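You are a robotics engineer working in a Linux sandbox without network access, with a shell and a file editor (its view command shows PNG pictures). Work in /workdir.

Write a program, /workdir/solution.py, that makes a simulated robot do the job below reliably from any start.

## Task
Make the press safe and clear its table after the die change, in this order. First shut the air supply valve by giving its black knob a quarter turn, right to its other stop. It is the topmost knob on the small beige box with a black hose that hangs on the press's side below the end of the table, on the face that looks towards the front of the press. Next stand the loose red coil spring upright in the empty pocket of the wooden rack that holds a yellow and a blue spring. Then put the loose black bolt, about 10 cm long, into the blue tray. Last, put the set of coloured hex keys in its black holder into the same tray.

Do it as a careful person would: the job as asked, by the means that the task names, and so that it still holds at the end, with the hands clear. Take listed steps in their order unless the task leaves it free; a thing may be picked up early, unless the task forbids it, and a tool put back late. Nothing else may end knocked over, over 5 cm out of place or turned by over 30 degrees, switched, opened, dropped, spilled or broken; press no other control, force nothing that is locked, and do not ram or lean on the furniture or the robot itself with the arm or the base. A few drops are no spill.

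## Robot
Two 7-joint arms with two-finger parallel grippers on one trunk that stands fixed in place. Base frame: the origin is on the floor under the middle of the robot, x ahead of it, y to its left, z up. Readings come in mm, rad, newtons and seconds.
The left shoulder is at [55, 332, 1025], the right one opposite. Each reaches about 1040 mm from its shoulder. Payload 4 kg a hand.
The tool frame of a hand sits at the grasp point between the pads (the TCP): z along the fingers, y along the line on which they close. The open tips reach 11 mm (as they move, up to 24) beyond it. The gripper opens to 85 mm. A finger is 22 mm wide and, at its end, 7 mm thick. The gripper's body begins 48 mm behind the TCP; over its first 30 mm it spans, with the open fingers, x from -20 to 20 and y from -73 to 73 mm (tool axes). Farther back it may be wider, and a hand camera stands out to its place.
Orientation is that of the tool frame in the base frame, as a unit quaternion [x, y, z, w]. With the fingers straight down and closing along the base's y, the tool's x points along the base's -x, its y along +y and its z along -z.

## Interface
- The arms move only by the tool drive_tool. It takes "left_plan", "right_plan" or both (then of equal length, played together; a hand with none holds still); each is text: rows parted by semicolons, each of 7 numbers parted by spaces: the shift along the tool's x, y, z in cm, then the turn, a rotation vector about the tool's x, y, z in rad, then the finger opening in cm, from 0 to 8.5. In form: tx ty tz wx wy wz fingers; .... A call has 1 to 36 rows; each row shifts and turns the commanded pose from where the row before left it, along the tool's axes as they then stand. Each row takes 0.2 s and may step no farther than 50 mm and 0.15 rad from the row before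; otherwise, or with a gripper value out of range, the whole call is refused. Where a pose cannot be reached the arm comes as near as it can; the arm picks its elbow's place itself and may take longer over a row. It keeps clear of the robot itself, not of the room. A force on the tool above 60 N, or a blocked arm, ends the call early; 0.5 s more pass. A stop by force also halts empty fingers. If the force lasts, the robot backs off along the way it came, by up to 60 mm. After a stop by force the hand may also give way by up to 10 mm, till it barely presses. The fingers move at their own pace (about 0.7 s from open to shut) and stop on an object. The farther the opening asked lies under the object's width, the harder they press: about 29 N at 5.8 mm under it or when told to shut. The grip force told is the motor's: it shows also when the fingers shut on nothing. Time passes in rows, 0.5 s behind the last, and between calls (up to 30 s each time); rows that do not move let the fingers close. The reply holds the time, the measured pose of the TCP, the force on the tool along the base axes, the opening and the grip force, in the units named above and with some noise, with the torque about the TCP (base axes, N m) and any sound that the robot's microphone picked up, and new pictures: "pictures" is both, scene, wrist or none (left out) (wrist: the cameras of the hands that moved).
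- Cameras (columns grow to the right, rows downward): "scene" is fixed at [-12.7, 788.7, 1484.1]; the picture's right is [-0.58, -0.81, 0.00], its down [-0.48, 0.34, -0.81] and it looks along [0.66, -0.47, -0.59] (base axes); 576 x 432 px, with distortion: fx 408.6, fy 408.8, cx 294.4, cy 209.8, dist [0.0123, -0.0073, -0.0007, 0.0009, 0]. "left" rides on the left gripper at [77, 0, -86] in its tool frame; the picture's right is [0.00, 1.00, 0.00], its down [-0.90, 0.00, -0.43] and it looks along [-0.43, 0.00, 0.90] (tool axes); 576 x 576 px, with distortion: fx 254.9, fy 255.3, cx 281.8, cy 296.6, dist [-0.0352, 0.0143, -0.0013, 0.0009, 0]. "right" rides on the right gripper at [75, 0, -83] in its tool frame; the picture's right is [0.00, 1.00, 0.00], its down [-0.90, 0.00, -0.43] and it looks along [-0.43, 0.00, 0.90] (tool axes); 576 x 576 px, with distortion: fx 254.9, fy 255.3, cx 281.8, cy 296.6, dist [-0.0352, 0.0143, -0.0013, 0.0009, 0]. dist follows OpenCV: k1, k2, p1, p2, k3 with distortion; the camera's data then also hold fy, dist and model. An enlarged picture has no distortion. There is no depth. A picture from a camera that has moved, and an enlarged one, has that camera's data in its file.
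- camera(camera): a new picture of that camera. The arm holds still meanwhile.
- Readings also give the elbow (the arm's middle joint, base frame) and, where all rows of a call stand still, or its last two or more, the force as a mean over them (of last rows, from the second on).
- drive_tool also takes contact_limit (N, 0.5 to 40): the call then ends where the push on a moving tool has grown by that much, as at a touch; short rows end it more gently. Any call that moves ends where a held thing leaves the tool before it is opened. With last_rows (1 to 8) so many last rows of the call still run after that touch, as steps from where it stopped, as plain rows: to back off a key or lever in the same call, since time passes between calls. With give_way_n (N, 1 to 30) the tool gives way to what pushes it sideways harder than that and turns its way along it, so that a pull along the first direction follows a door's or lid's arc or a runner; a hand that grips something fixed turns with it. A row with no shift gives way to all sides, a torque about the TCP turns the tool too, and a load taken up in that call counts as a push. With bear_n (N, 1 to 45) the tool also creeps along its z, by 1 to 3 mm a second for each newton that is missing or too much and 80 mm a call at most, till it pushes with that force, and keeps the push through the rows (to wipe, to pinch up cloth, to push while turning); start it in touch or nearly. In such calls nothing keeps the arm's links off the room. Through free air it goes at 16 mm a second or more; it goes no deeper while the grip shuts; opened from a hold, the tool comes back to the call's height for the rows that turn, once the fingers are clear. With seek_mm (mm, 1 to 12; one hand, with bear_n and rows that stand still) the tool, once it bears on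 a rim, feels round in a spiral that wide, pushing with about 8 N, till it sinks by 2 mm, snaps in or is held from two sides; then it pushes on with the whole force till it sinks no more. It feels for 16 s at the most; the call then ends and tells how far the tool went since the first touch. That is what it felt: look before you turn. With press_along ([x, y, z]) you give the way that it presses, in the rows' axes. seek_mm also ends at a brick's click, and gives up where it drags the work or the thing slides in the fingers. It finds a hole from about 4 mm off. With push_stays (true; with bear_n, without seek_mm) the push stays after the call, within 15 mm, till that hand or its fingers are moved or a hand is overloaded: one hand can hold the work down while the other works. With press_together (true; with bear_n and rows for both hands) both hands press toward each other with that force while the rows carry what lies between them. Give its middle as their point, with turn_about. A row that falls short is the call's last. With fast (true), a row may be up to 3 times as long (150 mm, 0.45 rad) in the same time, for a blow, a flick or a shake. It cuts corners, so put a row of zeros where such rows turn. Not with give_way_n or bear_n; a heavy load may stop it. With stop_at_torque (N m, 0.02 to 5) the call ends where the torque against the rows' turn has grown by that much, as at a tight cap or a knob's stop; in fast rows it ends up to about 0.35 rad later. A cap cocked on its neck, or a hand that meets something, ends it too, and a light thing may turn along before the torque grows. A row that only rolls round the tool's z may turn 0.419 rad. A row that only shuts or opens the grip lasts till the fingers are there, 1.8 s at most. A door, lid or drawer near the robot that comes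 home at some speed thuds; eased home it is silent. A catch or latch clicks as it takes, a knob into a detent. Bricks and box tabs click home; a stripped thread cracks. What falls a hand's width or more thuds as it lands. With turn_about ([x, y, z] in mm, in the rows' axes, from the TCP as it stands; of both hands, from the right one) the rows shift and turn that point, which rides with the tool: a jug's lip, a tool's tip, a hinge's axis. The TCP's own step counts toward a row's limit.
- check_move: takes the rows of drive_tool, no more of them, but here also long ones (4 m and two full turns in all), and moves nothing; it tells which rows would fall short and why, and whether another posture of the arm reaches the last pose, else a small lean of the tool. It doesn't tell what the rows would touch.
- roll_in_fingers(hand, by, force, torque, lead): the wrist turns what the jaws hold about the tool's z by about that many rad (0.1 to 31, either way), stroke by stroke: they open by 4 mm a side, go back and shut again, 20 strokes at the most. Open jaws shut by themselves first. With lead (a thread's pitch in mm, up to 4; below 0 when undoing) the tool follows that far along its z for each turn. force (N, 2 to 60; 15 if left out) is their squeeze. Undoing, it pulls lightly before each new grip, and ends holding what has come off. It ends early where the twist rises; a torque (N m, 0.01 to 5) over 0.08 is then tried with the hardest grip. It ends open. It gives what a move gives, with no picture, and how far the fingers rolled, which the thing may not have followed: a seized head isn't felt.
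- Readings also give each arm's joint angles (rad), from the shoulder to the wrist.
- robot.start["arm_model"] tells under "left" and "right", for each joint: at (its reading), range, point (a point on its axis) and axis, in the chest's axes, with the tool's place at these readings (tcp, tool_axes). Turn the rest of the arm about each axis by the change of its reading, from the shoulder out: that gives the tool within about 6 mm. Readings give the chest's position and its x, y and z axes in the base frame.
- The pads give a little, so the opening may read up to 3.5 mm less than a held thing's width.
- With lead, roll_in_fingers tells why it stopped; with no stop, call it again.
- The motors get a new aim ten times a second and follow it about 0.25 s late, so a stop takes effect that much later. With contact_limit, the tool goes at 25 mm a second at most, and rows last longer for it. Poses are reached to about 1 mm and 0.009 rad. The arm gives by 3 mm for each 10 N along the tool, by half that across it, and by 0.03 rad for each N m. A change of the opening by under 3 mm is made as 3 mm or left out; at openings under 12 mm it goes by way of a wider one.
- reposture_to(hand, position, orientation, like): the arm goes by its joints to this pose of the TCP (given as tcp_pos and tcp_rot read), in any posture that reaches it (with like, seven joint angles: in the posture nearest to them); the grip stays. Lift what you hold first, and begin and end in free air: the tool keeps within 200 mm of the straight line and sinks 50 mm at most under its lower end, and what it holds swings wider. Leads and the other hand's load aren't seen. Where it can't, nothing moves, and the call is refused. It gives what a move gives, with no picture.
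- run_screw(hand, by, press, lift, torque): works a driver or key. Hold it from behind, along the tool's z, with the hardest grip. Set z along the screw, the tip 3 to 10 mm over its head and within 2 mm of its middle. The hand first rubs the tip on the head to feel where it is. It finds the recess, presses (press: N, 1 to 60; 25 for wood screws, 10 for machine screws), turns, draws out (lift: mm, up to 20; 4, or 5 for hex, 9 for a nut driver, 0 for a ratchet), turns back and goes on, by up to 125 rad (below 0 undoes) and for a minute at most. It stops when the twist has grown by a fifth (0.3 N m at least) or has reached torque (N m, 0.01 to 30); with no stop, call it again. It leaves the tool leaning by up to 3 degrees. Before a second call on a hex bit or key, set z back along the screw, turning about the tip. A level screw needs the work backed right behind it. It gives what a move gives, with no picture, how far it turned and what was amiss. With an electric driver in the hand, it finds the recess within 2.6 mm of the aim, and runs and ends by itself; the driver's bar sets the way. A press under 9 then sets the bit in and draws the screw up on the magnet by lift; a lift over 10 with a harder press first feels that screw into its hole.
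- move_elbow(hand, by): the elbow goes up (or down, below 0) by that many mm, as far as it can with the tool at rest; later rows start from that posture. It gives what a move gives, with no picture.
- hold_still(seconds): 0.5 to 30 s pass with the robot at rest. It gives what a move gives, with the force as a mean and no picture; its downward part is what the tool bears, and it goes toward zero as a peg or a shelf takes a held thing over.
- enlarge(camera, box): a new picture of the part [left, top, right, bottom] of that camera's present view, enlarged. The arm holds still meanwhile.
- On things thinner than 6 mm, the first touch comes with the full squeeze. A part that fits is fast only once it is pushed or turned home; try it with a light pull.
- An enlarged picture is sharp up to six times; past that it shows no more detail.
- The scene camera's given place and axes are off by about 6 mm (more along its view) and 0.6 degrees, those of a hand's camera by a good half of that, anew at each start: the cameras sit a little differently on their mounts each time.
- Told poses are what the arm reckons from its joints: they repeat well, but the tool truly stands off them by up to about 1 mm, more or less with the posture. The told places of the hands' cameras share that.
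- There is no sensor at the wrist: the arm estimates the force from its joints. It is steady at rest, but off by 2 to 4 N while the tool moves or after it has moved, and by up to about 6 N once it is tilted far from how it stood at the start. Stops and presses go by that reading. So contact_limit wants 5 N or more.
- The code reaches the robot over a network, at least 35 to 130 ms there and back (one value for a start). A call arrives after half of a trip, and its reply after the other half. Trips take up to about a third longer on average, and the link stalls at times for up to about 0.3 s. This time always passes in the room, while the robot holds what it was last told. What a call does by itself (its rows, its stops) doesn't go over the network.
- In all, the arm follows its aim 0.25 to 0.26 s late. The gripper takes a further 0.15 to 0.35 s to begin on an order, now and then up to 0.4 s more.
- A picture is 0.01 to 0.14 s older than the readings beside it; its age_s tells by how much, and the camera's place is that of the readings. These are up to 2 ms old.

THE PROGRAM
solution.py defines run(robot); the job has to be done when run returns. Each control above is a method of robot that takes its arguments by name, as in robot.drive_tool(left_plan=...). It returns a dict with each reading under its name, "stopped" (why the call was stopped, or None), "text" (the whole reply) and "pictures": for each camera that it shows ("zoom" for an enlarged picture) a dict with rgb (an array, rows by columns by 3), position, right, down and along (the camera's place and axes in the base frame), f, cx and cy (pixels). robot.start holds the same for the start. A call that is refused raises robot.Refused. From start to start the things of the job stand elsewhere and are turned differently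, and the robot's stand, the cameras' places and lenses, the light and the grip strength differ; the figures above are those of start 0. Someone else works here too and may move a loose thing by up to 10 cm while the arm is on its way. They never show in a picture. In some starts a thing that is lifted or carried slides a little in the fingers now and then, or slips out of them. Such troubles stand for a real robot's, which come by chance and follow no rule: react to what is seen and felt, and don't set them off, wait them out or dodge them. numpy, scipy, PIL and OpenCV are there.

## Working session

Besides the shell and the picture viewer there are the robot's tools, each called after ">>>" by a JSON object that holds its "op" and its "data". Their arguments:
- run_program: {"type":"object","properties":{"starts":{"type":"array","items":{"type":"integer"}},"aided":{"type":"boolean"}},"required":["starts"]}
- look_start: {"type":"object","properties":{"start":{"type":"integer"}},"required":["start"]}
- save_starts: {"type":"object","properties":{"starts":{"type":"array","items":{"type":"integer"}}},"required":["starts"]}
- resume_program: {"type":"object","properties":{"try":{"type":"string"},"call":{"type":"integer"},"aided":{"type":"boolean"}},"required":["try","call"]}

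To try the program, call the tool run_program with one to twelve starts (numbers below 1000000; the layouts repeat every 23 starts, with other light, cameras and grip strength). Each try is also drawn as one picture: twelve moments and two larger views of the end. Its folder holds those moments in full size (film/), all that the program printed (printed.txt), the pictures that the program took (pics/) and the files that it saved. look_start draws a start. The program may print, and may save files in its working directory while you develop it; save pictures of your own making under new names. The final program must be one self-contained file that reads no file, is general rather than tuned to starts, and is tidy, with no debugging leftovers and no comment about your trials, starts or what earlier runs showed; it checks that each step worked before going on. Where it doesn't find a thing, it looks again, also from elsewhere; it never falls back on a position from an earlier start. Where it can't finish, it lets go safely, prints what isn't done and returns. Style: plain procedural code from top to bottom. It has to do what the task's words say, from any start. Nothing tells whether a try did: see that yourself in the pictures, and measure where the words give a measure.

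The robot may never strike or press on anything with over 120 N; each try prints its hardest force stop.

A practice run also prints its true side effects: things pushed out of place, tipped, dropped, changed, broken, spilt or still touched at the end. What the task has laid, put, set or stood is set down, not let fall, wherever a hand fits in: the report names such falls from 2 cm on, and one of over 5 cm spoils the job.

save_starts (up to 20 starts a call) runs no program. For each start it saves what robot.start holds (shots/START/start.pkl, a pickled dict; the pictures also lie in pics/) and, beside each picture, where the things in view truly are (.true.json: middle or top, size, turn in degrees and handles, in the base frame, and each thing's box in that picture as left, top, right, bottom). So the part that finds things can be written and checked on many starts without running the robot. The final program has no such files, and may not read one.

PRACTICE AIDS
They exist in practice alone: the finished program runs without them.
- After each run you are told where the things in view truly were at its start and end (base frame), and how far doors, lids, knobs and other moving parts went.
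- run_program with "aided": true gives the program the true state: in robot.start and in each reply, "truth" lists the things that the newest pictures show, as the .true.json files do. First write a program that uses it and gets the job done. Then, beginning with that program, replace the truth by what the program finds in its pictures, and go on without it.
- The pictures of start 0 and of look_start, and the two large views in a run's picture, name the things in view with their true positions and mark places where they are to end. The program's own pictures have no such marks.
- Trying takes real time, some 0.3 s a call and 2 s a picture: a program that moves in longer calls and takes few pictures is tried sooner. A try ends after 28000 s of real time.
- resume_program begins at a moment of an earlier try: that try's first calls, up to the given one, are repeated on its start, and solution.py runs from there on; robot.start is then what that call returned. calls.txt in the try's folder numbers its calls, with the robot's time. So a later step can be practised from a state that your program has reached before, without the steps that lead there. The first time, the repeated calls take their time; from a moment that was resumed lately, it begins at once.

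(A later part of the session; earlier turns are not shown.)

```bash
cd /workdir/dev; cat parts/p0_head.py parts/p1_motion.py
```

```text
"""Shut the press's air valve, rack the red spring, and put the bolt and the hex keys into the tray.

Lengths are in mm. A pose is a 4 x 4 matrix in the robot's base frame. The press frame has its origin on the floor
under the valve's knob, x along the table away from its end, and y towards the front of the press.
"""
from itertools import combinations, product
from types import SimpleNamespace

import cv2
import numpy as np
from scipy import ndimage, optimize
from scipy.spatial.transform import Rotation

HANDS = ("left", "right")
UPPER_ARM, FOREARM, WRIST_TO_TCP = 420.7, 314.4, 309.5
STRETCH = 729.0
KNUCKLE_PLATE, KNUCKLE_HOLES = (19.5, 0, -60), ((24.04, -3.9), (29.67, 2.7))
LAYERS = ("light", "either", "steel", "red", "blue", "warm", "yellow")
BALL = np.array([corner / np.linalg.norm(corner) for corner in product((-1, 0, 1), repeat=3) if any(corner)])
LOOKOUT = np.array([0, -0.35, 0, 1.69, 0, 1.02, 0])

TABLE_Z = 900.0
SLOTS, SLOT_WIDTH = (225.4, 416.3, 600.0), 26.0
KNOB_Z, KNOB_OPEN, KNOB_SHUT = 533.0, np.pi / 4, -np.pi / 4
RACK_SIZE = np.array([200.0, 82.0, 45.0])
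POCKET_PITCH, POCKET_WIDTH, POCKET_FLOOR = 58.0, 44.0, 11.5
SPRING_RADIUS, SPRING_LENGTH = 19.5, 90.0
BOLT_RADIUS, BOLT_LENGTH, HEAD_WIDTH, HEAD_HEIGHT = 8.0, 100.0, 42.0, 18.0
KEYS_SIZE = np.array([105.0, 36.0, 28.0])
TRAY_SIZE = np.array([160.0, 220.0, 75.0])
TRAY_FLOOR = 4.0
SEARCH_PITCH = {"spring": 12, "bolt": 8, "keys": 7, "rack": 18, "tray": 24}
FAINT = 0.2
EVIDENCE, CERTAIN = {"spring": 0.3, "bolt": 0.43, "keys": 0.42, "rack": 0.33, "tray": 0.32}, 0.58
RACK_SPOT = (196.6, -310.0, 900.0)
KNOB_RADIUS, BLADE_FRONT = 21.0, 32.0
RELEASE = 16.0
HOVER, NEAR = 130.0, 50.0
EASY = 7.5
MOVED = 10.0
# Spots on the table (x, y in the press frame) to look at one after the other, and from how far.
VANTAGES = ((270, -80, 430), (180, -300, 380), (220, 80, 380), (400, -100, 340), (150, -120, 330), (300, -450, 430))
# Sideways steps with which the spring is offered to its pocket.
NUDGES = ((0, 0), (3, 3), (-3, -3), (3, -3), (-3, 3), (6, 0), (-6, 0), (0, 6), (0, -6))

# The press and what stands around it, as boxes (x0, x1, y0, y1, z0, z1) in the press frame.
FURNITURE = {
    "table": (24.5, 2500, -642, 198.7, 750, 900),
    "bed": (62, 2500, -640, 132, 0, 750),
    "studs": (100, 2500, -640, 200, 660, 750),
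    "bracket": (-30, 20, 115, 165, 770, 850),
    "valve box": (-45, 62, -110, 0, 330, 590),
    "transformer": (-430, -60, -680, -130, 0, 710),
    "column": (50, 280, -950, -640, 0, 2500),
    "gusset": (90, 240, -660, -410, 1410, 1610),
    "crown": (90, 2500, -1000, -40, 1605, 3000),
    "slide": (155, 2500, -640, -55, 1475, 1610),
    "switch panel": (-220, 95, -1000, -620, 1190, 1900),
    "clamp": (495, 700, -280, -220, 900, 975),
    "die": (650, 2500, -640, -85, 900, 2500),
    "step block": (401, 459, -114, -66, 900, 935),
    "slot nut": (518, 566, -552, -498, 900, 935),
    "control desk": (130, 600, 800, 960, 0, 730),
    "pedestal": (-750, -380, 380, 850, 0, 390),
    "conveyor": (-3000, -300, -2000, -1000, 0, 900),
}
# The robot's own beam, column and mast, in the base frame.
TRUNK = ((-220, 165, -465, 465, 660, 740), (-90, 90, -90, 90, 0, 660), (-170, -30, -70, 70, 740, 1700))

state = SimpleNamespace()


class Trouble(Exception):
    """A step could not be done."""


# ---------------------------------------------------------------- geometry

def make_pose(position=(0, 0, 0), rotation=np.eye(3)):
    position, rotation = np.asarray(position, float), np.asarray(rotation, float)
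    pose = np.zeros(np.broadcast_shapes(position.shape[:-1], rotation.shape[:-2]) + (4, 4))
    pose[..., :3, :3], pose[..., :3, 3], pose[..., 3, 3] = rotation, position, 1
    return pose


def twist(vectors):
    """The poses that turn by rotation vectors."""
    vectors = np.asarray(vectors, float)
    return make_pose(rotation=Rotation.from_rotvec(vectors.reshape(-1, 3)).as_matrix().reshape(vectors.shape + (3,)))


def spin(axis, angle):
    """The poses that turn by angles (rad) about the axis x, y or z."""
    return twist(np.multiply.outer(angle, np.eye(3)["xyz".index(axis)]))


def turn(axis, angle):
    return spin(axis, angle)[..., :3, :3]


def shift(x=0.0, y=0.0, z=0.0):
    return make_pose(np.stack(np.broadcast_arrays(x, y, z), -1))


def apply(pose, points):
    return np.asarray(points, float) @ np.swapaxes(pose[..., :3, :3], -1, -2) + (
        pose[..., None, :3, 3] if pose.ndim > 2 else pose[:3, 3])


def grid(*axes):
    return [values.ravel() for values in np.meshgrid(*axes, indexing="ij")]


def unit(vector):
    return vector / np.linalg.norm(vector, axis=-1, keepdims=True)


def heading(pose):
    return np.arctan2(pose[..., 1, 0], pose[..., 0, 0])


def wrap(angle, period=2 * np.pi):
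    return (angle + period / 2) % period - period / 2


def pointing(azimuth, tilt, roll=0.0):
    """The tool's axes with the fingers tilted from straight down towards an azimuth; unrolled, the camera is on top."""
    return turn("z", azimuth) @ turn("y", np.pi - np.asarray(tilt)) @ turn("z", np.pi + np.asarray(roll))


def between(poses, step, swing):
    """Poses along the straight way through the given ones, the first left out."""
    way = []
    for a, b in zip(poses[:-1], poses[1:]):
        move, rotation = b[:3, 3] - a[:3, 3], Rotation.from_matrix(a[:3, :3].T @ b[:3, :3]).as_rotvec()
        count = max(1, int(np.ceil(max(np.linalg.norm(move) / step, np.linalg.norm(rotation) / swing))))
        share = np.arange(1, count + 1)[:, None] / count
        way.append(make_pose(a[:3, 3] + share * move, a[:3, :3] @ Rotation.from_rotvec(share * rotation).as_matrix()))
    return np.concatenate(way)


# ---------------------------------------------------------------- shapes and clearance

def box(frame, limits, rounding=0.0):
    """A solid: its pose, its half sizes and the radius of its upright edges."""
    low, high = np.array(limits, float).reshape(3, 2).T
    return frame @ make_pose((low + high) / 2), (high - low) / 2, rounding


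def post(frame, radius, z0, z1):
    return box(frame, (-radius, radius, -radius, radius, z0, z1), radius)


def thing_solids(name, pose):
    """The solids of a loose thing, whose frame lies at the middle of its underside."""
    if name == "spring":
        return [post(pose, SPRING_RADIUS, 0, SPRING_LENGTH)]
    if name == "bolt":
        h = HEAD_WIDTH / 2
        return [post(pose, BOLT_RADIUS, 0, BOLT_LENGTH), box(pose, (-h, h, -h, h, 0, HEAD_HEIGHT))]
    if name == "keys":
        x, y, z = KEYS_SIZE
        return [box(pose, (-x / 2, x / 2, -y / 2, y / 2, 0, z))]
    if name == "rack":
        x, y, z = RACK_SIZE / (2, 2, 1)
        springs = [pose @ shift(k * POCKET_PITCH, 0, POCKET_FLOOR) for k in (0, 1)]
        return [box(pose, (-x, x, -y, y, 0, z))] + [post(at, SPRING_RADIUS + 2, 0, SPRING_LENGTH) for at in springs]
    x, y, z = TRAY_SIZE / (2, 2, 1)
    return [box(pose, limits) for limits in (
        (-x, -x + 9, -y, y, 0, z), (x - 9, x, -y, y, 0, z), (-x, x, -y, -y + 9, 0, z), (-x, x, y - 9, y, 0, z),
        (-x, x, -y, y, 0, TRAY_FLOOR))]


def room_solids(without=(), things=None):
    """Everything that a hand has to keep clear of, apart from the named things."""
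    solids = [box(np.eye(4), limits) for limits in TRUNK]
    if state.press is not None:
        solids += [box(state.press, limits) for name, limits in FURNITURE.items() if name not in without]
    for name, pose in (state.things if things is None else things).items():
        if name not in without:
            solids += thing_solids(name, pose)
    return solids


def distance(points, solid):
    pose, half, rounding = solid
    x, y, z = np.moveaxis(np.abs((points - pose[:3, 3]) @ pose[:3, :3]) - half, -1, 0)
    x, y = x + rounding, y + rounding
    side = np.hypot(np.maximum(x, 0), np.maximum(y, 0)) + np.minimum(np.maximum(x, y), 0) - rounding
    return np.hypot(np.maximum(side, 0), np.maximum(z, 0)) + np.minimum(np.maximum(side, z), 0)


def clearance(centres, radii, solids, enough=80.0):
    """The least gap between each set of balls and the solids."""
    gaps = np.full(centres.shape[:-2], enough)
    middle = centres.mean(-2)
    extent = (np.linalg.norm(centres - middle[..., None, :], axis=-1) + radii).max(-1)
    for solid in solids:
        near = distance(middle, solid) - extent < gaps
        gaps[near] = np.minimum(gaps[near], (distance(centres[near], solid) - radii).min(-1))
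    return gaps


def finger_tip(width):
    """How far the tips reach beyond the TCP at an opening."""
    return np.sqrt(57.15 ** 2 - (width / 2 - 5.1) ** 2) - 32.2


def hand_balls(width):
    """Balls (x, y, z, radius) in the tool frame that fill the gripper with its camera."""
    inner, tip = width / 2, finger_tip(width)
    knuckle = np.array([np.interp(width, (0, 40, 85), (56, 62, 65)), np.interp(width, (0, 40, 85), (-68, -80, -92))])
    finger = [(x, inner + 3.5, tip - 3.5, 3.5) for x in (-8, 0, 8)]
    finger += [(x, inner + 6.5, tip - z, 6.5) for x in (-5, 5) for z in (13, 23, 33)]
    finger += [(x, inner + 8, tip - 45, 7) for x in (-13, 13)]
    finger += [(x, y, z, 8) for x in (-6, 6) for y, z in np.linspace((inner + 25, tip - 47), knuckle, 5)]
    finger += [(x, y, z, 7) for x in (-13, 13) for y, z in np.linspace((inner + 8, tip - 45), (13, -76), 4)[1:]]
    finger += [(0, 14, -68, 20), (0, 24, -84, 20)]
    balls = finger + [(x, -y, z, r) for x, y, z, r in finger]
    balls += [(x, y, -112, 14) for x, y in 25 * turn("z", np.arange(10) * np.pi / 5)[:, :2, 0]]
    balls += [(0, 0, z, 41) for z in (-135, -160, -190, -220)]
    balls += [(81, 0, -100, 22), (55, 0, -116, 9), (-44, 0, -97, 17), (-44, 0, -112, 17)]
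    balls += [(x, y, -153, 15) for x in (45, 64) for y in (-34, -12, 12, 34)]
    return np.array(balls)


def thing_balls(name):
    """Balls that fill a loose thing, in its own frame."""
    if name == "spring":
        return np.array([(0, 0, z, SPRING_RADIUS) for z in np.linspace(15, SPRING_LENGTH - 15, 5)]
                        + [(x, y, z, 5) for x, y in 14.5 * turn("z", np.arange(8) * np.pi / 4)[:, :2, 0]
                           for z in (5, SPRING_LENGTH - 5)])
    if name == "bolt":
        return np.array([(0, 0, z, BOLT_RADIUS) for z in np.linspace(20, BOLT_LENGTH - 9, 6)]
                        + [(x, y, 9, 9) for x, y in product((-14, 0, 14), repeat=2)])
    if name == "tray":
        x, y = TRAY_SIZE[:2] / 2 - 10
        rim = [(a, b) for a in np.linspace(-x, x, 9) for b in np.linspace(-y, y, 12) if abs(a) == x or abs(b) == y]
        return np.array([(a, b, z, r) for a, b in rim for z, r in ((25, 5), (65, 10))])
    return np.array([(x, y, z, 8) for x in np.linspace(-46, 46, 8) for y in (-11, 11) for z in (8, 20)])


def middle(name, pose):
    length = {"spring": SPRING_LENGTH, "bolt": BOLT_LENGTH, "keys": KEYS_SIZE[2], "tray": TRAY_SIZE[2], "rack": RACK_SIZE[2]}
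    return pose[..., :3, 3] + pose[..., :3, 2] * length[name] / 2


def balls_gap(poses, balls, solids, enough=80.0):
    poses = np.reshape(poses, (-1, 4, 4))
    return clearance(apply(poses, balls[:, :3]), balls[:, 3], solids, enough)


# ---------------------------------------------------------------- the arms' kinematics

def forward(hand, joints):
    """The tool poses, and the joints' points and axes, for rows of joint angles."""
    model = state.robot.start["arm_model"][hand]
    joints = np.atleast_2d(joints)
    frame = np.broadcast_to(state.chest, (len(joints), 4, 4))
    points, axes = [], []
    for point, axis, change in zip(np.array(model["point"]), unit(np.array(model["axis"])), (joints - model["at"]).T):
        points.append(frame[:, :3, :3] @ point + frame[:, :3, 3])
        axes.append(frame[:, :3, :3] @ axis)
        rotation = Rotation.from_rotvec(change[:, None] * axis).as_matrix()
        frame = frame @ make_pose(point - rotation @ point, rotation)
    tool = make_pose(model["tcp"], Rotation.from_matrix(np.transpose(model["tool_axes"])).as_matrix())
    return frame @ tool, np.stack(points, 1), np.stack(axes, 1)


def joint_range(hand):
    return np.array(state.robot.start["arm_model"][hand]["range"]).T


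def shoulder(hand):
    points = state.robot.start["arm_model"][hand]["point"]
    return apply(state.chest, [points[0][0], points[0][1], points[1][2]])


def stretch(hand, poses):
    """How far the wrist is from the shoulder."""
    return np.linalg.norm(poses[..., :3, 3] - WRIST_TO_TCP * poses[..., :3, 2] - shoulder(hand), axis=-1)


def converge(hand, joints, pose):
    """Move rows of joint angles to a pose by the least change. Gives the angles and what is left of the error."""
    low, high = joint_range(hand)
    for _ in range(12):
        tool, points, axes = forward(hand, joints)
        angle = Rotation.from_matrix(pose[:3, :3] @ np.swapaxes(tool[:, :3, :3], 1, 2)).as_rotvec()
        error = np.hstack([pose[:3, 3] - tool[:, :3, 3], 300 * angle])
        if np.abs(error).max() < 0.3:
            break
        slope = np.concatenate([np.cross(axes, tool[:, None, :3, 3] - points), 300 * axes], 2)
        change = (slope @ np.linalg.solve(np.swapaxes(slope, 1, 2) @ slope + 50 * np.eye(6), error[..., None]))[..., 0]
        joints = np.clip(joints + change / np.maximum(1, np.abs(change).max(1, keepdims=True) / 0.3), low, high)
    return joints, np.linalg.norm(error, axis=1)


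def postures(hand, pose):
    """Joint angles that reach a pose, for several swings of the elbow and both bends of the wrist."""
    reach = pose[:3, 3] - WRIST_TO_TCP * pose[:3, 2] - shoulder(hand)
    length, side = np.linalg.norm(reach), 1 if hand == "left" else -1
    if not 260 < length < UPPER_ARM + FOREARM - 2:
        return np.zeros((0, 7))
    along = reach / length
    across = unit(np.cross(along, (0, 0, 1)))
    bend = np.arccos((UPPER_ARM ** 2 + length ** 2 - FOREARM ** 2) / (2 * UPPER_ARM * length))
    found = []
    for swing in (0, -0.35, 0.35, -0.7, 0.7):
        upper = np.cos(bend) * along + np.sin(bend) * (np.cos(swing) * np.cross(across, along) + np.sin(swing) * across)
        fore = unit(reach - UPPER_ARM * upper)
        hinge = unit(np.cross(upper, fore))
        a = np.column_stack([np.cross(hinge, upper), hinge, upper])
        b = np.column_stack([np.cross(hinge, fore), hinge, fore]).T @ pose[:3, :3] * (-1, -1, 1)
        for lean, flip in product((1, -1), repeat=2):
            angles = [[np.arctan2(s * m[1, 2], s * m[0, 2]), s * np.arccos(np.clip(m[2, 2], -1, 1)),
                       np.arctan2(s * m[2, 1], -s * m[2, 0])] for m, s in ((a, lean), (b, flip))]
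            found.append(np.r_[angles[0], np.arccos(upper @ fore), angles[1]] * (-side, 1, side, 1, side, 1, side))
    low, high = joint_range(hand)
    found = np.array([q for q in found if np.all((q > low) & (q < high)) and abs(q[0]) < 2.2]).reshape(-1, 7)
    if not len(found):
        return found
    found, error = converge(hand, found, pose)
    return found[error < 1]


def follow(hand, joints, poses):
    """The joint angles on the straight way through the poses for each first posture, and the worst miss of each."""
    tracks, misses = [np.atleast_2d(joints)], 0
    for pose in between(poses, 40, 0.15):
        joints, error = converge(hand, tracks[-1], pose)
        tracks.append(joints)
        misses = np.maximum(misses, error)
    return np.stack(tracks, 1), misses


def arm_balls(points):
    """The centres and radii of balls that fill the links, given the joints' points."""
    upper = np.linspace(points[:, 1], points[:, 3], 7, axis=1)[:, 2:]
    fore = np.linspace(points[:, 3], points[:, 5], 6, axis=1)[:, 1:]
    wrist = (0.7 * points[:, 5] + 0.3 * points[:, 6])[:, None]
    return np.concatenate([upper, fore, wrist], 1), np.array([55, 55, 55, 58, 66, 58, 50, 50, 50, 56, 48.0])


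def other_hand(hand):
    return HANDS[1 - HANDS.index(hand)]


def other_arm(hand):
    other = other_hand(hand)
    tool, points, _ = forward(other, joints_of(other))
    centres, radii = arm_balls(points)
    solids = [post(make_pose(centre), radius, -radius, radius) for centre, radius in zip(centres[0], radii)]
    return solids + [box(tool[0], (-60, 100, -76, 76, -260, 25)), post(make_pose(shoulder(other)), 65, -290, 65)]


def arm_gap(hand, joints, solids, balls=None):
    """The least gap to the solids for rows of joint angles: of the links, and of balls that ride with the tool."""
    tool, points, _ = forward(hand, joints)
    gaps = clearance(*arm_balls(points), solids)
    return gaps if balls is None else np.minimum(gaps, balls_gap(tool, balls, solids))


def best_posture(hand, poses, solids, joints=None):
    """A posture for the first pose from which the arm can follow them all with its links clear, or None."""
    joints = postures(hand, poses[0]) if joints is None else np.atleast_2d(joints)
    if not len(joints):
        return None
    tracks, misses = follow(hand, joints, poses)
    low, high = joint_range(hand)
    spare = np.minimum(tracks - low, high - tracks).min((1, 2))
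    gaps = arm_gap(hand, tracks.reshape(-1, 7), solids).reshape(len(joints), -1).min(1)
    cost = (0.3 * np.linalg.norm(joints - joints_of(hand), axis=1) + np.abs(np.diff(tracks, axis=1)).max(2).sum(1)
            + 0.5 * np.abs(joints[:, 2]) - 6 * np.minimum(spare, 0.3) - gaps / 25)
    cost[(misses > 2) | (gaps < 12) | (spare < 0.03)] = np.inf
    return joints[np.argmin(cost)] if np.isfinite(cost.min()) else None


def route(hand, goal, solids, balls):
    """Joint angles that lead from the present posture to the goal, bent round the solids, or None."""
    start, (low, high) = joints_of(hand), joint_range(hand)
    wanted = min(45, arm_gap(hand, [start, goal], solids, balls).min() - 3)
    best, shares = np.linspace(start, goal, 4), np.linspace(0, 1, 9)[1:, None]
    for spread in (0, 0.2, 0.5, 0.4, 0.3, 0.2, 0.6, 0.4, 0.3, 0.2, 0.1, 0.8, 0.5, 0.3, 0.2, 0.1):
        trials = np.repeat(best[None], 40 if spread else 1, 0)
        bends = state.random.normal(size=(len(trials) - 1, 1, 7)) + 0.6 * state.random.normal(size=trials[1:, 1:3].shape)
        trials[1:, 1:3] = np.clip(trials[1:, 1:3] + spread * bends, low + 0.05, high - 0.05)
        steps = np.diff(trials, axis=1)
        samples = trials[:, :-1, None] + shares * steps[:, :, None]
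        gaps = arm_gap(hand, samples.reshape(-1, 7), solids, balls).reshape(len(trials), -1)
        lack = np.maximum(wanted - gaps, 0)
        choice = np.argmin(lack.sum(1) + 10 * np.linalg.norm(steps, axis=2).sum(1))
        best = trials[choice]
        if not lack[choice].any():
            break
    if lack[choice].max() > wanted / 2 and lack[choice].max() > 2:
        return None
    return best if spread else best[[0, -1]]


# ---------------------------------------------------------------- moving

def call(control, **arguments):
    """Use a control of the robot and keep its readings."""
    reply = getattr(state.robot, control)(**arguments)
    state.reading.update({key: value for key, value in reply.items() if key.startswith(HANDS)})
    return reply


def tool_pose(hand):
    return make_pose(state.reading[hand + "_tcp_pos"], Rotation.from_quat(state.reading[hand + "_tcp_rot"]).as_matrix())


def joints_of(hand):
    return np.array(state.reading[hand + "_joint angles"], float)


def opening(hand):
    return state.reading[hand + "_width"]


def drive(hand, poses, width=None, step=40.0, swing=0.12, **options):
    """Move the tool straight through the poses, by so much a row. Gives the reason for an early stop, or None."""
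    if width is not None:
        state.width[hand] = float(np.clip(width, 0, 85))
    way = np.concatenate([[tool_pose(hand)], between([tool_pose(hand), *poses], step, swing)])
    moves = np.linalg.inv(way[:-1]) @ way[1:]
    rows = np.column_stack([moves[:, :3, 3] / 10, Rotation.from_matrix(moves[:, :3, :3]).as_rotvec(),
                            np.full(len(moves), state.width[hand] / 10)])
    for first in range(0, len(rows), 36):
        plan = "; ".join(" ".join(f"{value:.4f}" for value in row) for row in rows[first:first + 36])
        reply = call("drive_tool", **{hand + "_plan": plan}, **options)
        if reply["stopped"]:
            return reply["stopped"]
    return None


def set_fingers(hand, width):
    """Open or shut the fingers where the hand stands. Gives the opening that they come to."""
    drive(hand, [tool_pose(hand)], width)
    return opening(hand)


def travel(hand, goal, balls=None):
    """Take the arm through free air to a posture."""
    balls = hand_balls(opening(hand)) if balls is None else balls
    for _ in range(4):
        way = route(hand, goal, room_solids() + other_arm(hand), balls)
        if way is None:
            continue
        hops = [q for a, b in zip(way[:-1], way[1:])
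                for q in np.linspace(a, b, 2 + int(np.abs((b - a) * (1.5, 1.5, 1, 1, 1, 1, 0.5)).max() / 0.9))[1:]]
        try:
            for joints, pose in zip(hops, forward(hand, hops)[0]):
                if call("reposture_to", hand=hand, position=pose[:3, 3].tolist(), like=joints.tolist(),
                        orientation=Rotation.from_matrix(pose[:3, :3]).as_quat().tolist())["stopped"]:
                    raise Trouble(f"the {hand} arm was stopped on its way")
            return
        except state.robot.Refused:
            continue
    raise Trouble(f"the {hand} arm found no clear way")


def park(hand):
    if np.abs(joints_of(hand) - LOOKOUT).max() > 0.1:
        travel(hand, LOOKOUT)


def bring(hand, joints, width):
    """Park the other hand, set this one's fingers and take it to a posture."""
    park(other_hand(hand))
    state.busy = hand
    if abs(opening(hand) - width) > 2:
        set_fingers(hand, width)
    travel(hand, joints)


def begin(robot):
    start = robot.start
    state.robot, state.random = robot, np.random.default_rng(0)
    state.reading = {key: value for key, value in start.items() if key.startswith(HANDS)}
    state.chest = make_pose(start["chest position"], np.transpose(start["chest axes"]))
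    state.width = {hand: min(opening(hand), 85.0) for hand in HANDS}
    state.mount = {hand: np.eye(4) for hand in HANDS}
    state.press, state.things, state.busy, state.tray_home = None, {}, None, None
```

```bash
cd /workdir/dev; cat parts/p2a_core.py parts/p2b_find.py
```

```text
# ---------------------------------------------------------------- outlines

def oblong(x, y, corner=0.0):
    """The corners of a rectangle with these half sizes, anticlockwise; rounded ones are given by three points."""
    angles = np.radians([a + 90 * k for k in range(4) for a in ((0, 45, 90) if corner else (45,))])
    signs = np.repeat([(1, 1), (-1, 1), (-1, -1), (1, -1)], 3 if corner else 1, 0)
    return signs * (x - corner, y - corner) + corner * turn("z", angles)[:, :2, 0]


def circle(radius):
    return radius * turn("z", np.arange(12) * np.pi / 6)[:, :2, 0]


def raised(ring, z):
    return np.column_stack([ring, np.full(len(ring), z)])


def edges(starts, ends, left, right, layer, weight, spacing):
    """Rows of samples along edges: place, stride, the normals of the faces to the left and right, layer and weight."""
    rows = []
    for a, b, first, second in zip(starts, ends, *np.broadcast_arrays(left, right, starts)[:2]):
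        count = max(1, round(np.linalg.norm(b - a) / spacing))
        rows += [np.r_[a + (b - a) * (k + 0.5) / count, (b - a) / count, first, second, LAYERS.index(layer), weight]
                 for k in range(count)]
    return np.array(rows)


def patch(ring, z, layer, weight=1.0, spacing=12.0):
    """The outline of a level patch that is stronger in a layer than its surroundings (weaker, for a weight below 0)."""
    corners = raised(ring, z)
    return edges(corners, np.roll(corners, -1, 0), (0, 0, 1), (0, 0, 0), layer, weight, spacing)


def prism(ring, z0, z1, layer, weight=1.0, spacing=12.0, top=None):
    """The outline of an upright body, from whichever side it is seen."""
    low, high = raised(ring, z0), raised(ring if top is None else top, z1)
    next_low, next_high = np.roll(low, -1, 0), np.roll(high, -1, 0)
    sides = np.cross(next_low - low, high - low)
    return np.vstack([edges(high, next_high, (0, 0, 1), sides, layer, weight, spacing),
                      edges(next_low, low, (0, 0, -1), sides, layer, weight, spacing),
                      edges(next_low, next_high, sides, np.roll(sides, -1, 0), layer, weight, spacing)])


def placed(pose, outline):
    vectors = outline[:, 3:12].reshape(-1, 3) @ pose[:3, :3].T
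    return np.hstack([apply(pose, outline[:, :3]), vectors.reshape(-1, 9), outline[:, 12:]])


# ---------------------------------------------------------------- pictures

def colour_layers(rgb):
    """How light, and how much of each telling colour, every pixel is."""
    logs = np.log(cv2.GaussianBlur(rgb.astype(np.float32), (0, 0), 0.6) + 6)
    a, b = logs[..., 0] - logs[..., 1], logs[..., 2] - logs[..., 1]
    red, blue, warm, yellow = np.clip([(a + b / 2 - 0.2) / 0.5, (b - a - 0.4) / 0.55, (a - b + 0.1) / 0.5, (-b - 1.5 * a - 0.2) / 0.3], 0, 1)
    light = 1.5 * logs.mean(2)
    return np.array([light, light, light + 3 * np.clip(b - a, -0.1, 0.7) + 3 * blue, red, blue, warm * (1 - red), yellow], np.float32)


def project(view, points):
    """The pixels and the depths of points in the camera's frame."""
    depth = np.maximum(points[..., 2], 1)
    return points[..., :2] / depth[..., None] * view.focal + view.centre, depth


def rays(view, pixels):
    """The points at unit depth in the camera's frame that show at these pixels."""
    return np.concatenate([(pixels - view.centre) / view.focal, np.ones(pixels.shape[:-1] + (1,))], -1)


def make_view(hand, picture):
    focal, centre = np.array([picture["f"], picture.get("fy", picture["f"])]), np.array([picture["cx"], picture["cy"]])
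    lens = np.vstack([np.column_stack([np.diag(focal), centre]), (0, 0, 1)])
    rgb = cv2.undistort(picture["rgb"], lens, np.array(picture.get("dist", np.zeros(5)), float))
    camera = make_pose(picture["position"], np.transpose([picture[axis] for axis in ("right", "down", "along")])) @ state.mount[hand]
    view = SimpleNamespace(hand=hand, tool=tool_pose(hand), camera=camera, focal=focal, centre=centre, rgb=rgb,
                           layers=colour_layers(rgb), clear=np.full(rgb.shape[:2], 1e5, np.float32))
    balls = hand_balls(opening(hand))
    for *place, radius in balls[(balls[:, 0] < 30) & (balls[:, 2] > -100)]:
        corners = apply(np.linalg.inv(camera) @ view.tool, place + radius * BALL)
        cv2.fillConvexPoly(view.clear, cv2.convexHull(project(view, corners)[0].clip(-3000, 3000).astype(np.int32)), 0)
    return view


def look(hand):
    return make_view(hand, call("camera", camera=hand)["pictures"][hand])


def behind(view, solids):
    """The view with what lies behind these solids marked as hidden."""
    rows, columns = view.clear.shape
    sight = rays(view, np.dstack(np.meshgrid(np.arange(1, columns, 3), np.arange(1, rows, 3))))
    clear = view.clear.copy()
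    for pose, half, _ in solids:
        eye = np.linalg.inv(pose) @ view.camera
        crossings = (np.stack([-half, half]) - eye[:3, 3])[:, None, None] / (sight @ eye[:3, :3].T + 1e-9)
        enter, leave = crossings.min(0).max(-1), crossings.max(0).min(-1)
        depth = np.where((enter < leave) & (enter > 0), enter + 4, 1e5).astype(np.float32)
        clear = np.minimum(clear, cv2.resize(depth, (columns, rows), interpolation=cv2.INTER_NEAREST))
    return SimpleNamespace(**{**vars(view), "clear": clear})


def agreement(view, outline, poses, reach):
    """For each pose: how well the picture shows the outline's edges that are in sight, and what share of them is.
    The two sides of an edge are compared at reach (mm) from it."""
    seen = np.linalg.inv(view.camera) @ poses.reshape(-1, 4, 4)
    rows, columns = view.clear.shape
    blur = 0.5 * reach * view.focal[0] / np.median(np.linalg.norm(seen[:, :3, 3], axis=1))
    layers = np.vstack([cv2.GaussianBlur(layer, (0, 0), blur) if blur > 0.7 else layer for layer in view.layers])
    point, stride, left, right, layer, weight = np.split(outline, (3, 6, 9, 12, 13), 1)
    results = []
    for part in np.array_split(seen, 1 + len(seen) * len(outline) // 400000):
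        eye = np.linalg.inv(part)[:, :3, 3]
        side = 1 * (eye @ left.T > np.sum(left * point, 1)) - (eye @ right.T > np.sum(right * point, 1))
        pixel, depth = project(view, apply(part, point))
        along = project(view, apply(part, point + stride / 10))[0] - pixel
        length = np.hypot(along[..., 0], along[..., 1]) + 1e-9
        step = along[..., ::-1] * (1, -1) * (np.maximum(reach * view.focal[0] / depth, 1.2) / length)[..., None]
        inner, outer = (cv2.remap(layers, ((pixel + sign * step).clip(0, (columns - 1, rows - 1)) + layer * (0, rows)).astype(np.float32),
                                  None, cv2.INTER_LINEAR) for sign in (1, -1))
        contrast = np.where(layer.T == LAYERS.index("either"), np.abs(inner - outer), (inner - outer) * side * np.sign(weight.T))
        visible = cv2.remap(view.clear, pixel.astype(np.float32), None, cv2.INTER_NEAREST) > depth
        share = np.abs(side * weight.T) * length * depth
        share *= visible / (share.sum(1, keepdims=True) + 1e-9)
        results.append([np.sum(share * contrast / (np.abs(contrast) + FAINT), 1) / (share.sum(1) + 1e-9), share.sum(1)])
    return np.hstack(results).reshape(2, *poses.shape[:-2])


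def merit(views, outline, poses, reach):
    """One figure for the agreement in all views, in which hidden edges count as faint ones."""
    results = [agreement(view, outline, poses, reach) for view in views]
    return np.mean([quality * share + 0.12 * (1 - share) for quality, share in results], 0)


def fit(views, outline, poses, freedom, reach, finest=0.8):
    """The pose, at or near one of those given, in which the outline agrees best with the views. Freedom tells how
    far it may shift along and turn about its own axes, for each mm of the search."""
    scores, kept = merit(views, outline[::1 + len(outline) // 70], poses, reach), []
    while len(kept) < 10 and np.isfinite(scores.max()):
        kept.append(poses[np.argmax(scores)])
        scores[np.linalg.norm((poses - kept[-1])[:, :3] * (40, 40, 40, 1), axis=(1, 2)) < 2.5 * reach] = -np.inf
    poses = np.array(kept)
    while reach > finest / 5:
        steps = state.random.normal(size=(len(poses), 40 + 200 // len(poses), 6)) * freedom * 0.6 * reach
        steps[:, 0] = 0
        trials = poses[:, None] @ make_pose(steps[..., :3]) @ twist(steps[..., 3:])
        scores = merit(views, outline, trials, max(reach, finest))
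        order = np.argsort(-scores.max(1))[:10 if reach > 3 * finest else 3 if reach > finest else 1]
        poses, reach = trials[order, scores[order].argmax(1)], 0.72 * reach
    return poses[0]


def place_error(view):
    """How the camera is shifted on its mount, going by the four holes in the knuckles of the open fingers."""
    holes = np.vstack([patch(circle(1.05) + (side * y, z), 0, "light", -1) for side in (1, -1) for y, z in KNUCKLE_HOLES])
    plate = view.tool @ make_pose(KNUCKLE_PLATE, [(0, 0, 1), (1, 0, 0), (0, 1, 0)])
    view = SimpleNamespace(**{**vars(view), "clear": np.full_like(view.clear, 1e5)})
    found = fit([view], holes, plate @ shift(*grid(*[np.arange(-9, 9.1, 0.8)] * 3)), (1, 1, 1, 0, 0, 0), 1.0, 0.3)
    return make_pose((plate - found)[:3, 3] @ view.camera[:3, :3] * (agreement(view, holes, found, 0.4)[0] > 0.4))


def aim_error(views):
    """How the camera is turned on its mount, from views between which it only turned about itself."""
    sift, pairs = cv2.SIFT_create(contrastThreshold=0.01), []
    marks = [sift.detectAndCompute(view.rgb, (ndimage.minimum_filter(view.clear, 15) > 0).astype(np.uint8)) for view in views]
    for a, b in combinations(range(len(views)), 2):
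        pixels = [(marks[a][0][best.queryIdx].pt, marks[b][0][best.trainIdx].pt)
                  for best, second in cv2.BFMatcher().knnMatch(marks[a][1], marks[b][1], k=2) if best.distance < 0.75 * second.distance]
        points = 900 * unit(rays(views[a], np.reshape(pixels, (-1, 2, 2))))
        pairs.append((views[a].camera, points[:, 0], views[b].camera, points[:, 1]))
    knuckles = make_pose(apply(np.linalg.inv(views[0].camera) @ views[0].tool, KNUCKLE_PLATE))

    def error(vector):
        return knuckles @ twist(vector) @ np.linalg.inv(knuckles)

    def misses(vector):
        return np.r_[100 * vector, np.concatenate([apply(a @ error(vector), p) - apply(b @ error(vector), q) for a, p, b, q in pairs]).ravel()]

    return error(optimize.least_squares(misses, np.zeros(3), loss="cauchy", f_scale=2, x_scale=0.01).x)


def glance(view, vector):
    """A new view, with the camera turned about itself from the given one."""
    drive(view.hand, [view.camera @ twist(vector) @ np.linalg.inv(view.camera) @ view.tool])
    return look(view.hand)


def calibrate(hand):
    """Find how a hand's camera sits on its mount. Gives the two sideways views that were taken for that."""
    first = look(hand)
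    state.mount[hand] = place_error(first)
    first.camera = first.camera @ state.mount[hand]
    views = [glance(first, (0, pan, 0.4)) for pan in (0.3, -0.3)]
    error = aim_error([first, *views])
    state.mount[hand] = state.mount[hand] @ error
    for view in views:
        view.camera = view.camera @ error
    return views


# ---------------------------------------------------------------- finding things

def thing_outline(name):
    """The edges by which a loose thing is known, in its own frame."""
    if name == "spring":
        return prism(circle(SPRING_RADIUS - 0.5), 2, SPRING_LENGTH - 1, "red", 1, 6)
    if name == "bolt":
        shank = prism(circle(BOLT_RADIUS - 0.5), HEAD_HEIGHT, BOLT_LENGTH - 8, "steel", -1, 7)
        return np.vstack([prism(oblong(20.5, 20.5), 0, 16, "steel", -1, 6), shank[shank[:, 5] > 0],
                          patch(circle(BOLT_RADIUS), BOLT_LENGTH - 2, "light", 1.5, 6)])
    if name == "keys":
        bars = [patch(oblong(length / 2, width / 2) + (length / 2 - 45.5, y), 26.5, layer, 1, 6)
                for length, width, y, layer in ((80, 10, -8.8, "warm"), (70, 5, -1, "blue"), (63, 6, 4.5, "light"))]
        return np.vstack([prism(oblong(51, 19.5), 0, KEYS_SIZE[2], "steel", -0.5, 9), *bars])
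    if name == "rack":
        springs = [placed(shift(k * POCKET_PITCH), prism(circle(SPRING_RADIUS + 1), 50, 99, layer, 0.5 + 0.5 * k, 12))
                   for k, layer in enumerate(("blue", "yellow"))]
        pockets = [patch(oblong(22.5, 22.5) + (k * POCKET_PITCH, 0), RACK_SIZE[2], "light", -1, 9) for k in (-1, 0, 1)]
        return np.vstack([prism(oblong(99, 40), 0, RACK_SIZE[2], "warm", 1, 10, oblong(93.5, 41)), *springs, *pockets])
    return prism(oblong(76, 104, 5), 0, TRAY_SIZE[2], "blue", 1, 12, oblong(83.5, 113.5, 14.5))


def table_outline():
    """The slots and the rim of the press's table, in the press frame."""
    end, _, back, front = FURNITURE["table"][:4]
    slots = [patch(oblong(SLOT_WIDTH / 2, (front - back) / 2) + (x, (front + back) / 2), TABLE_Z, "light", -1, 25) for x in SLOTS]
    rim = raised([(SLOTS[-1], front), (end, front), (end, back), (SLOTS[-1], back)], TABLE_Z)
    return np.vstack([*slots, edges(rim[:-1], rim[1:], (0, 0, 1), (0, 0, 0), "either", 1.5, 12)])


def rests(name):
    """The ways in which a thing can rest on a level frame: its pose there, how often it looks the same in a whole turn,
    how far from its middle a turn shows, and how much more evidence it takes to believe in that way."""
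    if name == "spring":
        return [(np.eye(4), 360, 20, 0), (shift(-SPRING_LENGTH / 2, 0, SPRING_RADIUS) @ spin("y", np.pi / 2), 2, 40, 0.03)]
    if name == "bolt":
        return [(np.eye(4), 4, 25, 0), (shift(-BOLT_LENGTH / 2, 0, 23.5) @ spin("y", np.pi / 2 + 0.16), 1, 40, 0.13)]
    return [(np.eye(4), 2 if name == "tray" else 1, {"keys": 30, "rack": 70, "tray": 100}[name], 0)]


def ground(name, view, pitch):
    """A grid of the places in or near a view on which a thing could rest."""
    x, y, z = grid(np.arange(200, 1500, pitch), np.arange(-1100, 1100, pitch), [TABLE_Z])
    places = np.column_stack([x, y, z])
    pixels, depth = project(view, apply(np.linalg.inv(view.camera), places))
    places = places[(depth > 30) & (np.abs(pixels - view.centre).max(1) < (1.2 + 12 * pitch / depth) * view.focal[0])]
    if state.press is not None:
        places = places[distance(places, box(state.press, (24, 640, -642, 198, 0, 1000))) < 10]
    if name in ("spring", "bolt", "keys") and "tray" in state.things:
        places[distance(places, thing_solids("tray", state.things["tray"])[-1]) < 1, 2] += TRAY_FLOOR
    if name == "spring" and "rack" in state.things:
        places[distance(places, post(pocket(state.things), 20, -50, 0)) < 0, 2] += POCKET_FLOOR
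    return places


def search(name, view, near=None):
    """For each way in which a thing can rest: the merit of its likeliest poses, which look alike, and those poses.
    They are sought everywhere, or close to a given one."""
    pitch, found = SEARCH_PITCH[name], []
    for rest, alike, lever, doubt in rests(name):
        if near is None:
            yaws = np.linspace(0, 2 * np.pi / alike, int(2 * np.pi / alike * lever / pitch) + 1, endpoint=False)
            frames = make_pose(ground(name, view, pitch)[:, None], turn("z", yaws)).reshape(-1, 4, 4)
        else:
            frames = near @ np.linalg.inv(rest) @ shift(*grid(*[(-pitch / 2, 0, pitch / 2)] * 2))
        if len(frames) and frames[0, 2, 2] > 0.999:
            outline = placed(rest, thing_outline(name))
            frame = fit([view], outline, frames, (1, 1, 0, 0, 0, 1 / lever), 0.55 * pitch, 1.0)
            found.append((merit([view], outline, frame, 1.5) - doubt, frame @ spin("z", np.arange(alike) * 2 * np.pi / alike) @ rest))
    return found


def view_for(name, view):
    """The view with what other things hide marked as hidden; for the bolt, also all that is as dark as it is."""
    skipped = [name, *(riders(state.things) if name == "tray" else ())]
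    others, dark = {other: thing_solids(other, pose) for other, pose in state.things.items() if other not in skipped}, []
    if name == "bolt":
        dark = others.pop("keys", []) + [box(state.press, FURNITURE[part]) for part in ("clamp", "step block", "slot nut")]
        dark += [box(state.press, (x - 14, x + 14, -642, 199, 860, 895)) for x in SLOTS]
    view = behind(view, sum(others.values(), []))
    view.clear[behind(view, [(pose, half + 3, 0) for pose, half, _ in dark]).clear < view.clear] = 0
    return view


def locate(name, view, guess=None):
    """The pose of a loose thing in a view, or None. Where it is expected, a little less evidence is enough."""
    view, found = view_for(name, view), [(EVIDENCE[name], None)]
    if guess is not None:
        found += [(score + 0.07, poses) for score, poses in search(name, view, guess)]
    if found[-1][0] < CERTAIN:
        found += search(name, view)
    state.found = found
    _, poses = max(found, key=lambda item: item[0])
    if poses is None:
        return None
    return poses[0 if guess is None else np.argmin(np.linalg.norm(poses - guess, axis=(1, 2)))]


def find_press(views):
    """The press frame, or None. The rack shows where the table is; the table's slots and rim then give its pose."""
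    outline = placed(np.linalg.inv(shift(*RACK_SPOT)), table_outline())
    for view in views:
        rack = locate("rack", view)
        if rack is not None:
            x, y, yaw = grid(np.arange(-90, 91, 15), np.arange(-120, 121, 15), np.radians(np.arange(-30, 31, 2)))
            found = fit(views, outline, rack @ shift(x, y) @ spin("z", yaw), (1, 1, 0, 0, 0, 1 / 400), 10, 2.0)
            state.found = [agreement(view, outline, found, 3) for view in views]
            if max(merit([view], outline, found, 3) for view in views) > 0.4:
                return found @ np.linalg.inv(shift(*RACK_SPOT))
    return None


def find_knob(view, guess):
    """The frame at the foot of the valve's knob, with the press's axes, and the angle of its pointer; or None."""
    face = spin("x", -np.pi / 2)
    plate = np.vstack([patch(oblong(40.8, 12.2) + (0.3, 55.7), 0, "light", 1, 6), patch(circle(KNOB_RADIUS), 2, "light", -1, 6)])
    pointer = patch(oblong(1, 9) - (0, 11.5), BLADE_FRONT, "light", 1, 2)
    offsets = shift(*grid(*[np.arange(-30, 31, 5)] * 3))
    foot = fit([view], plate, guess @ face @ offsets, (1, 1, 1, 0, 0, 0), 3.5, 0.8)
    knob = fit([view], pointer, foot @ spin("z", np.radians(np.arange(-70, 71, 3))), (0.3, 0.3, 0, 0, 0, 0.05), 1.2, 0.5)
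    state.found = merit([view], plate, foot, 1), merit([view], pointer, knob, 1), (np.linalg.inv(foot) @ knob)[:2, 3]
    if min(merit([view], plate, foot, 1), merit([view], pointer, knob, 1)) < 0.3:
        return None
    return foot @ np.linalg.inv(face), -heading(np.linalg.inv(foot) @ knob)
```

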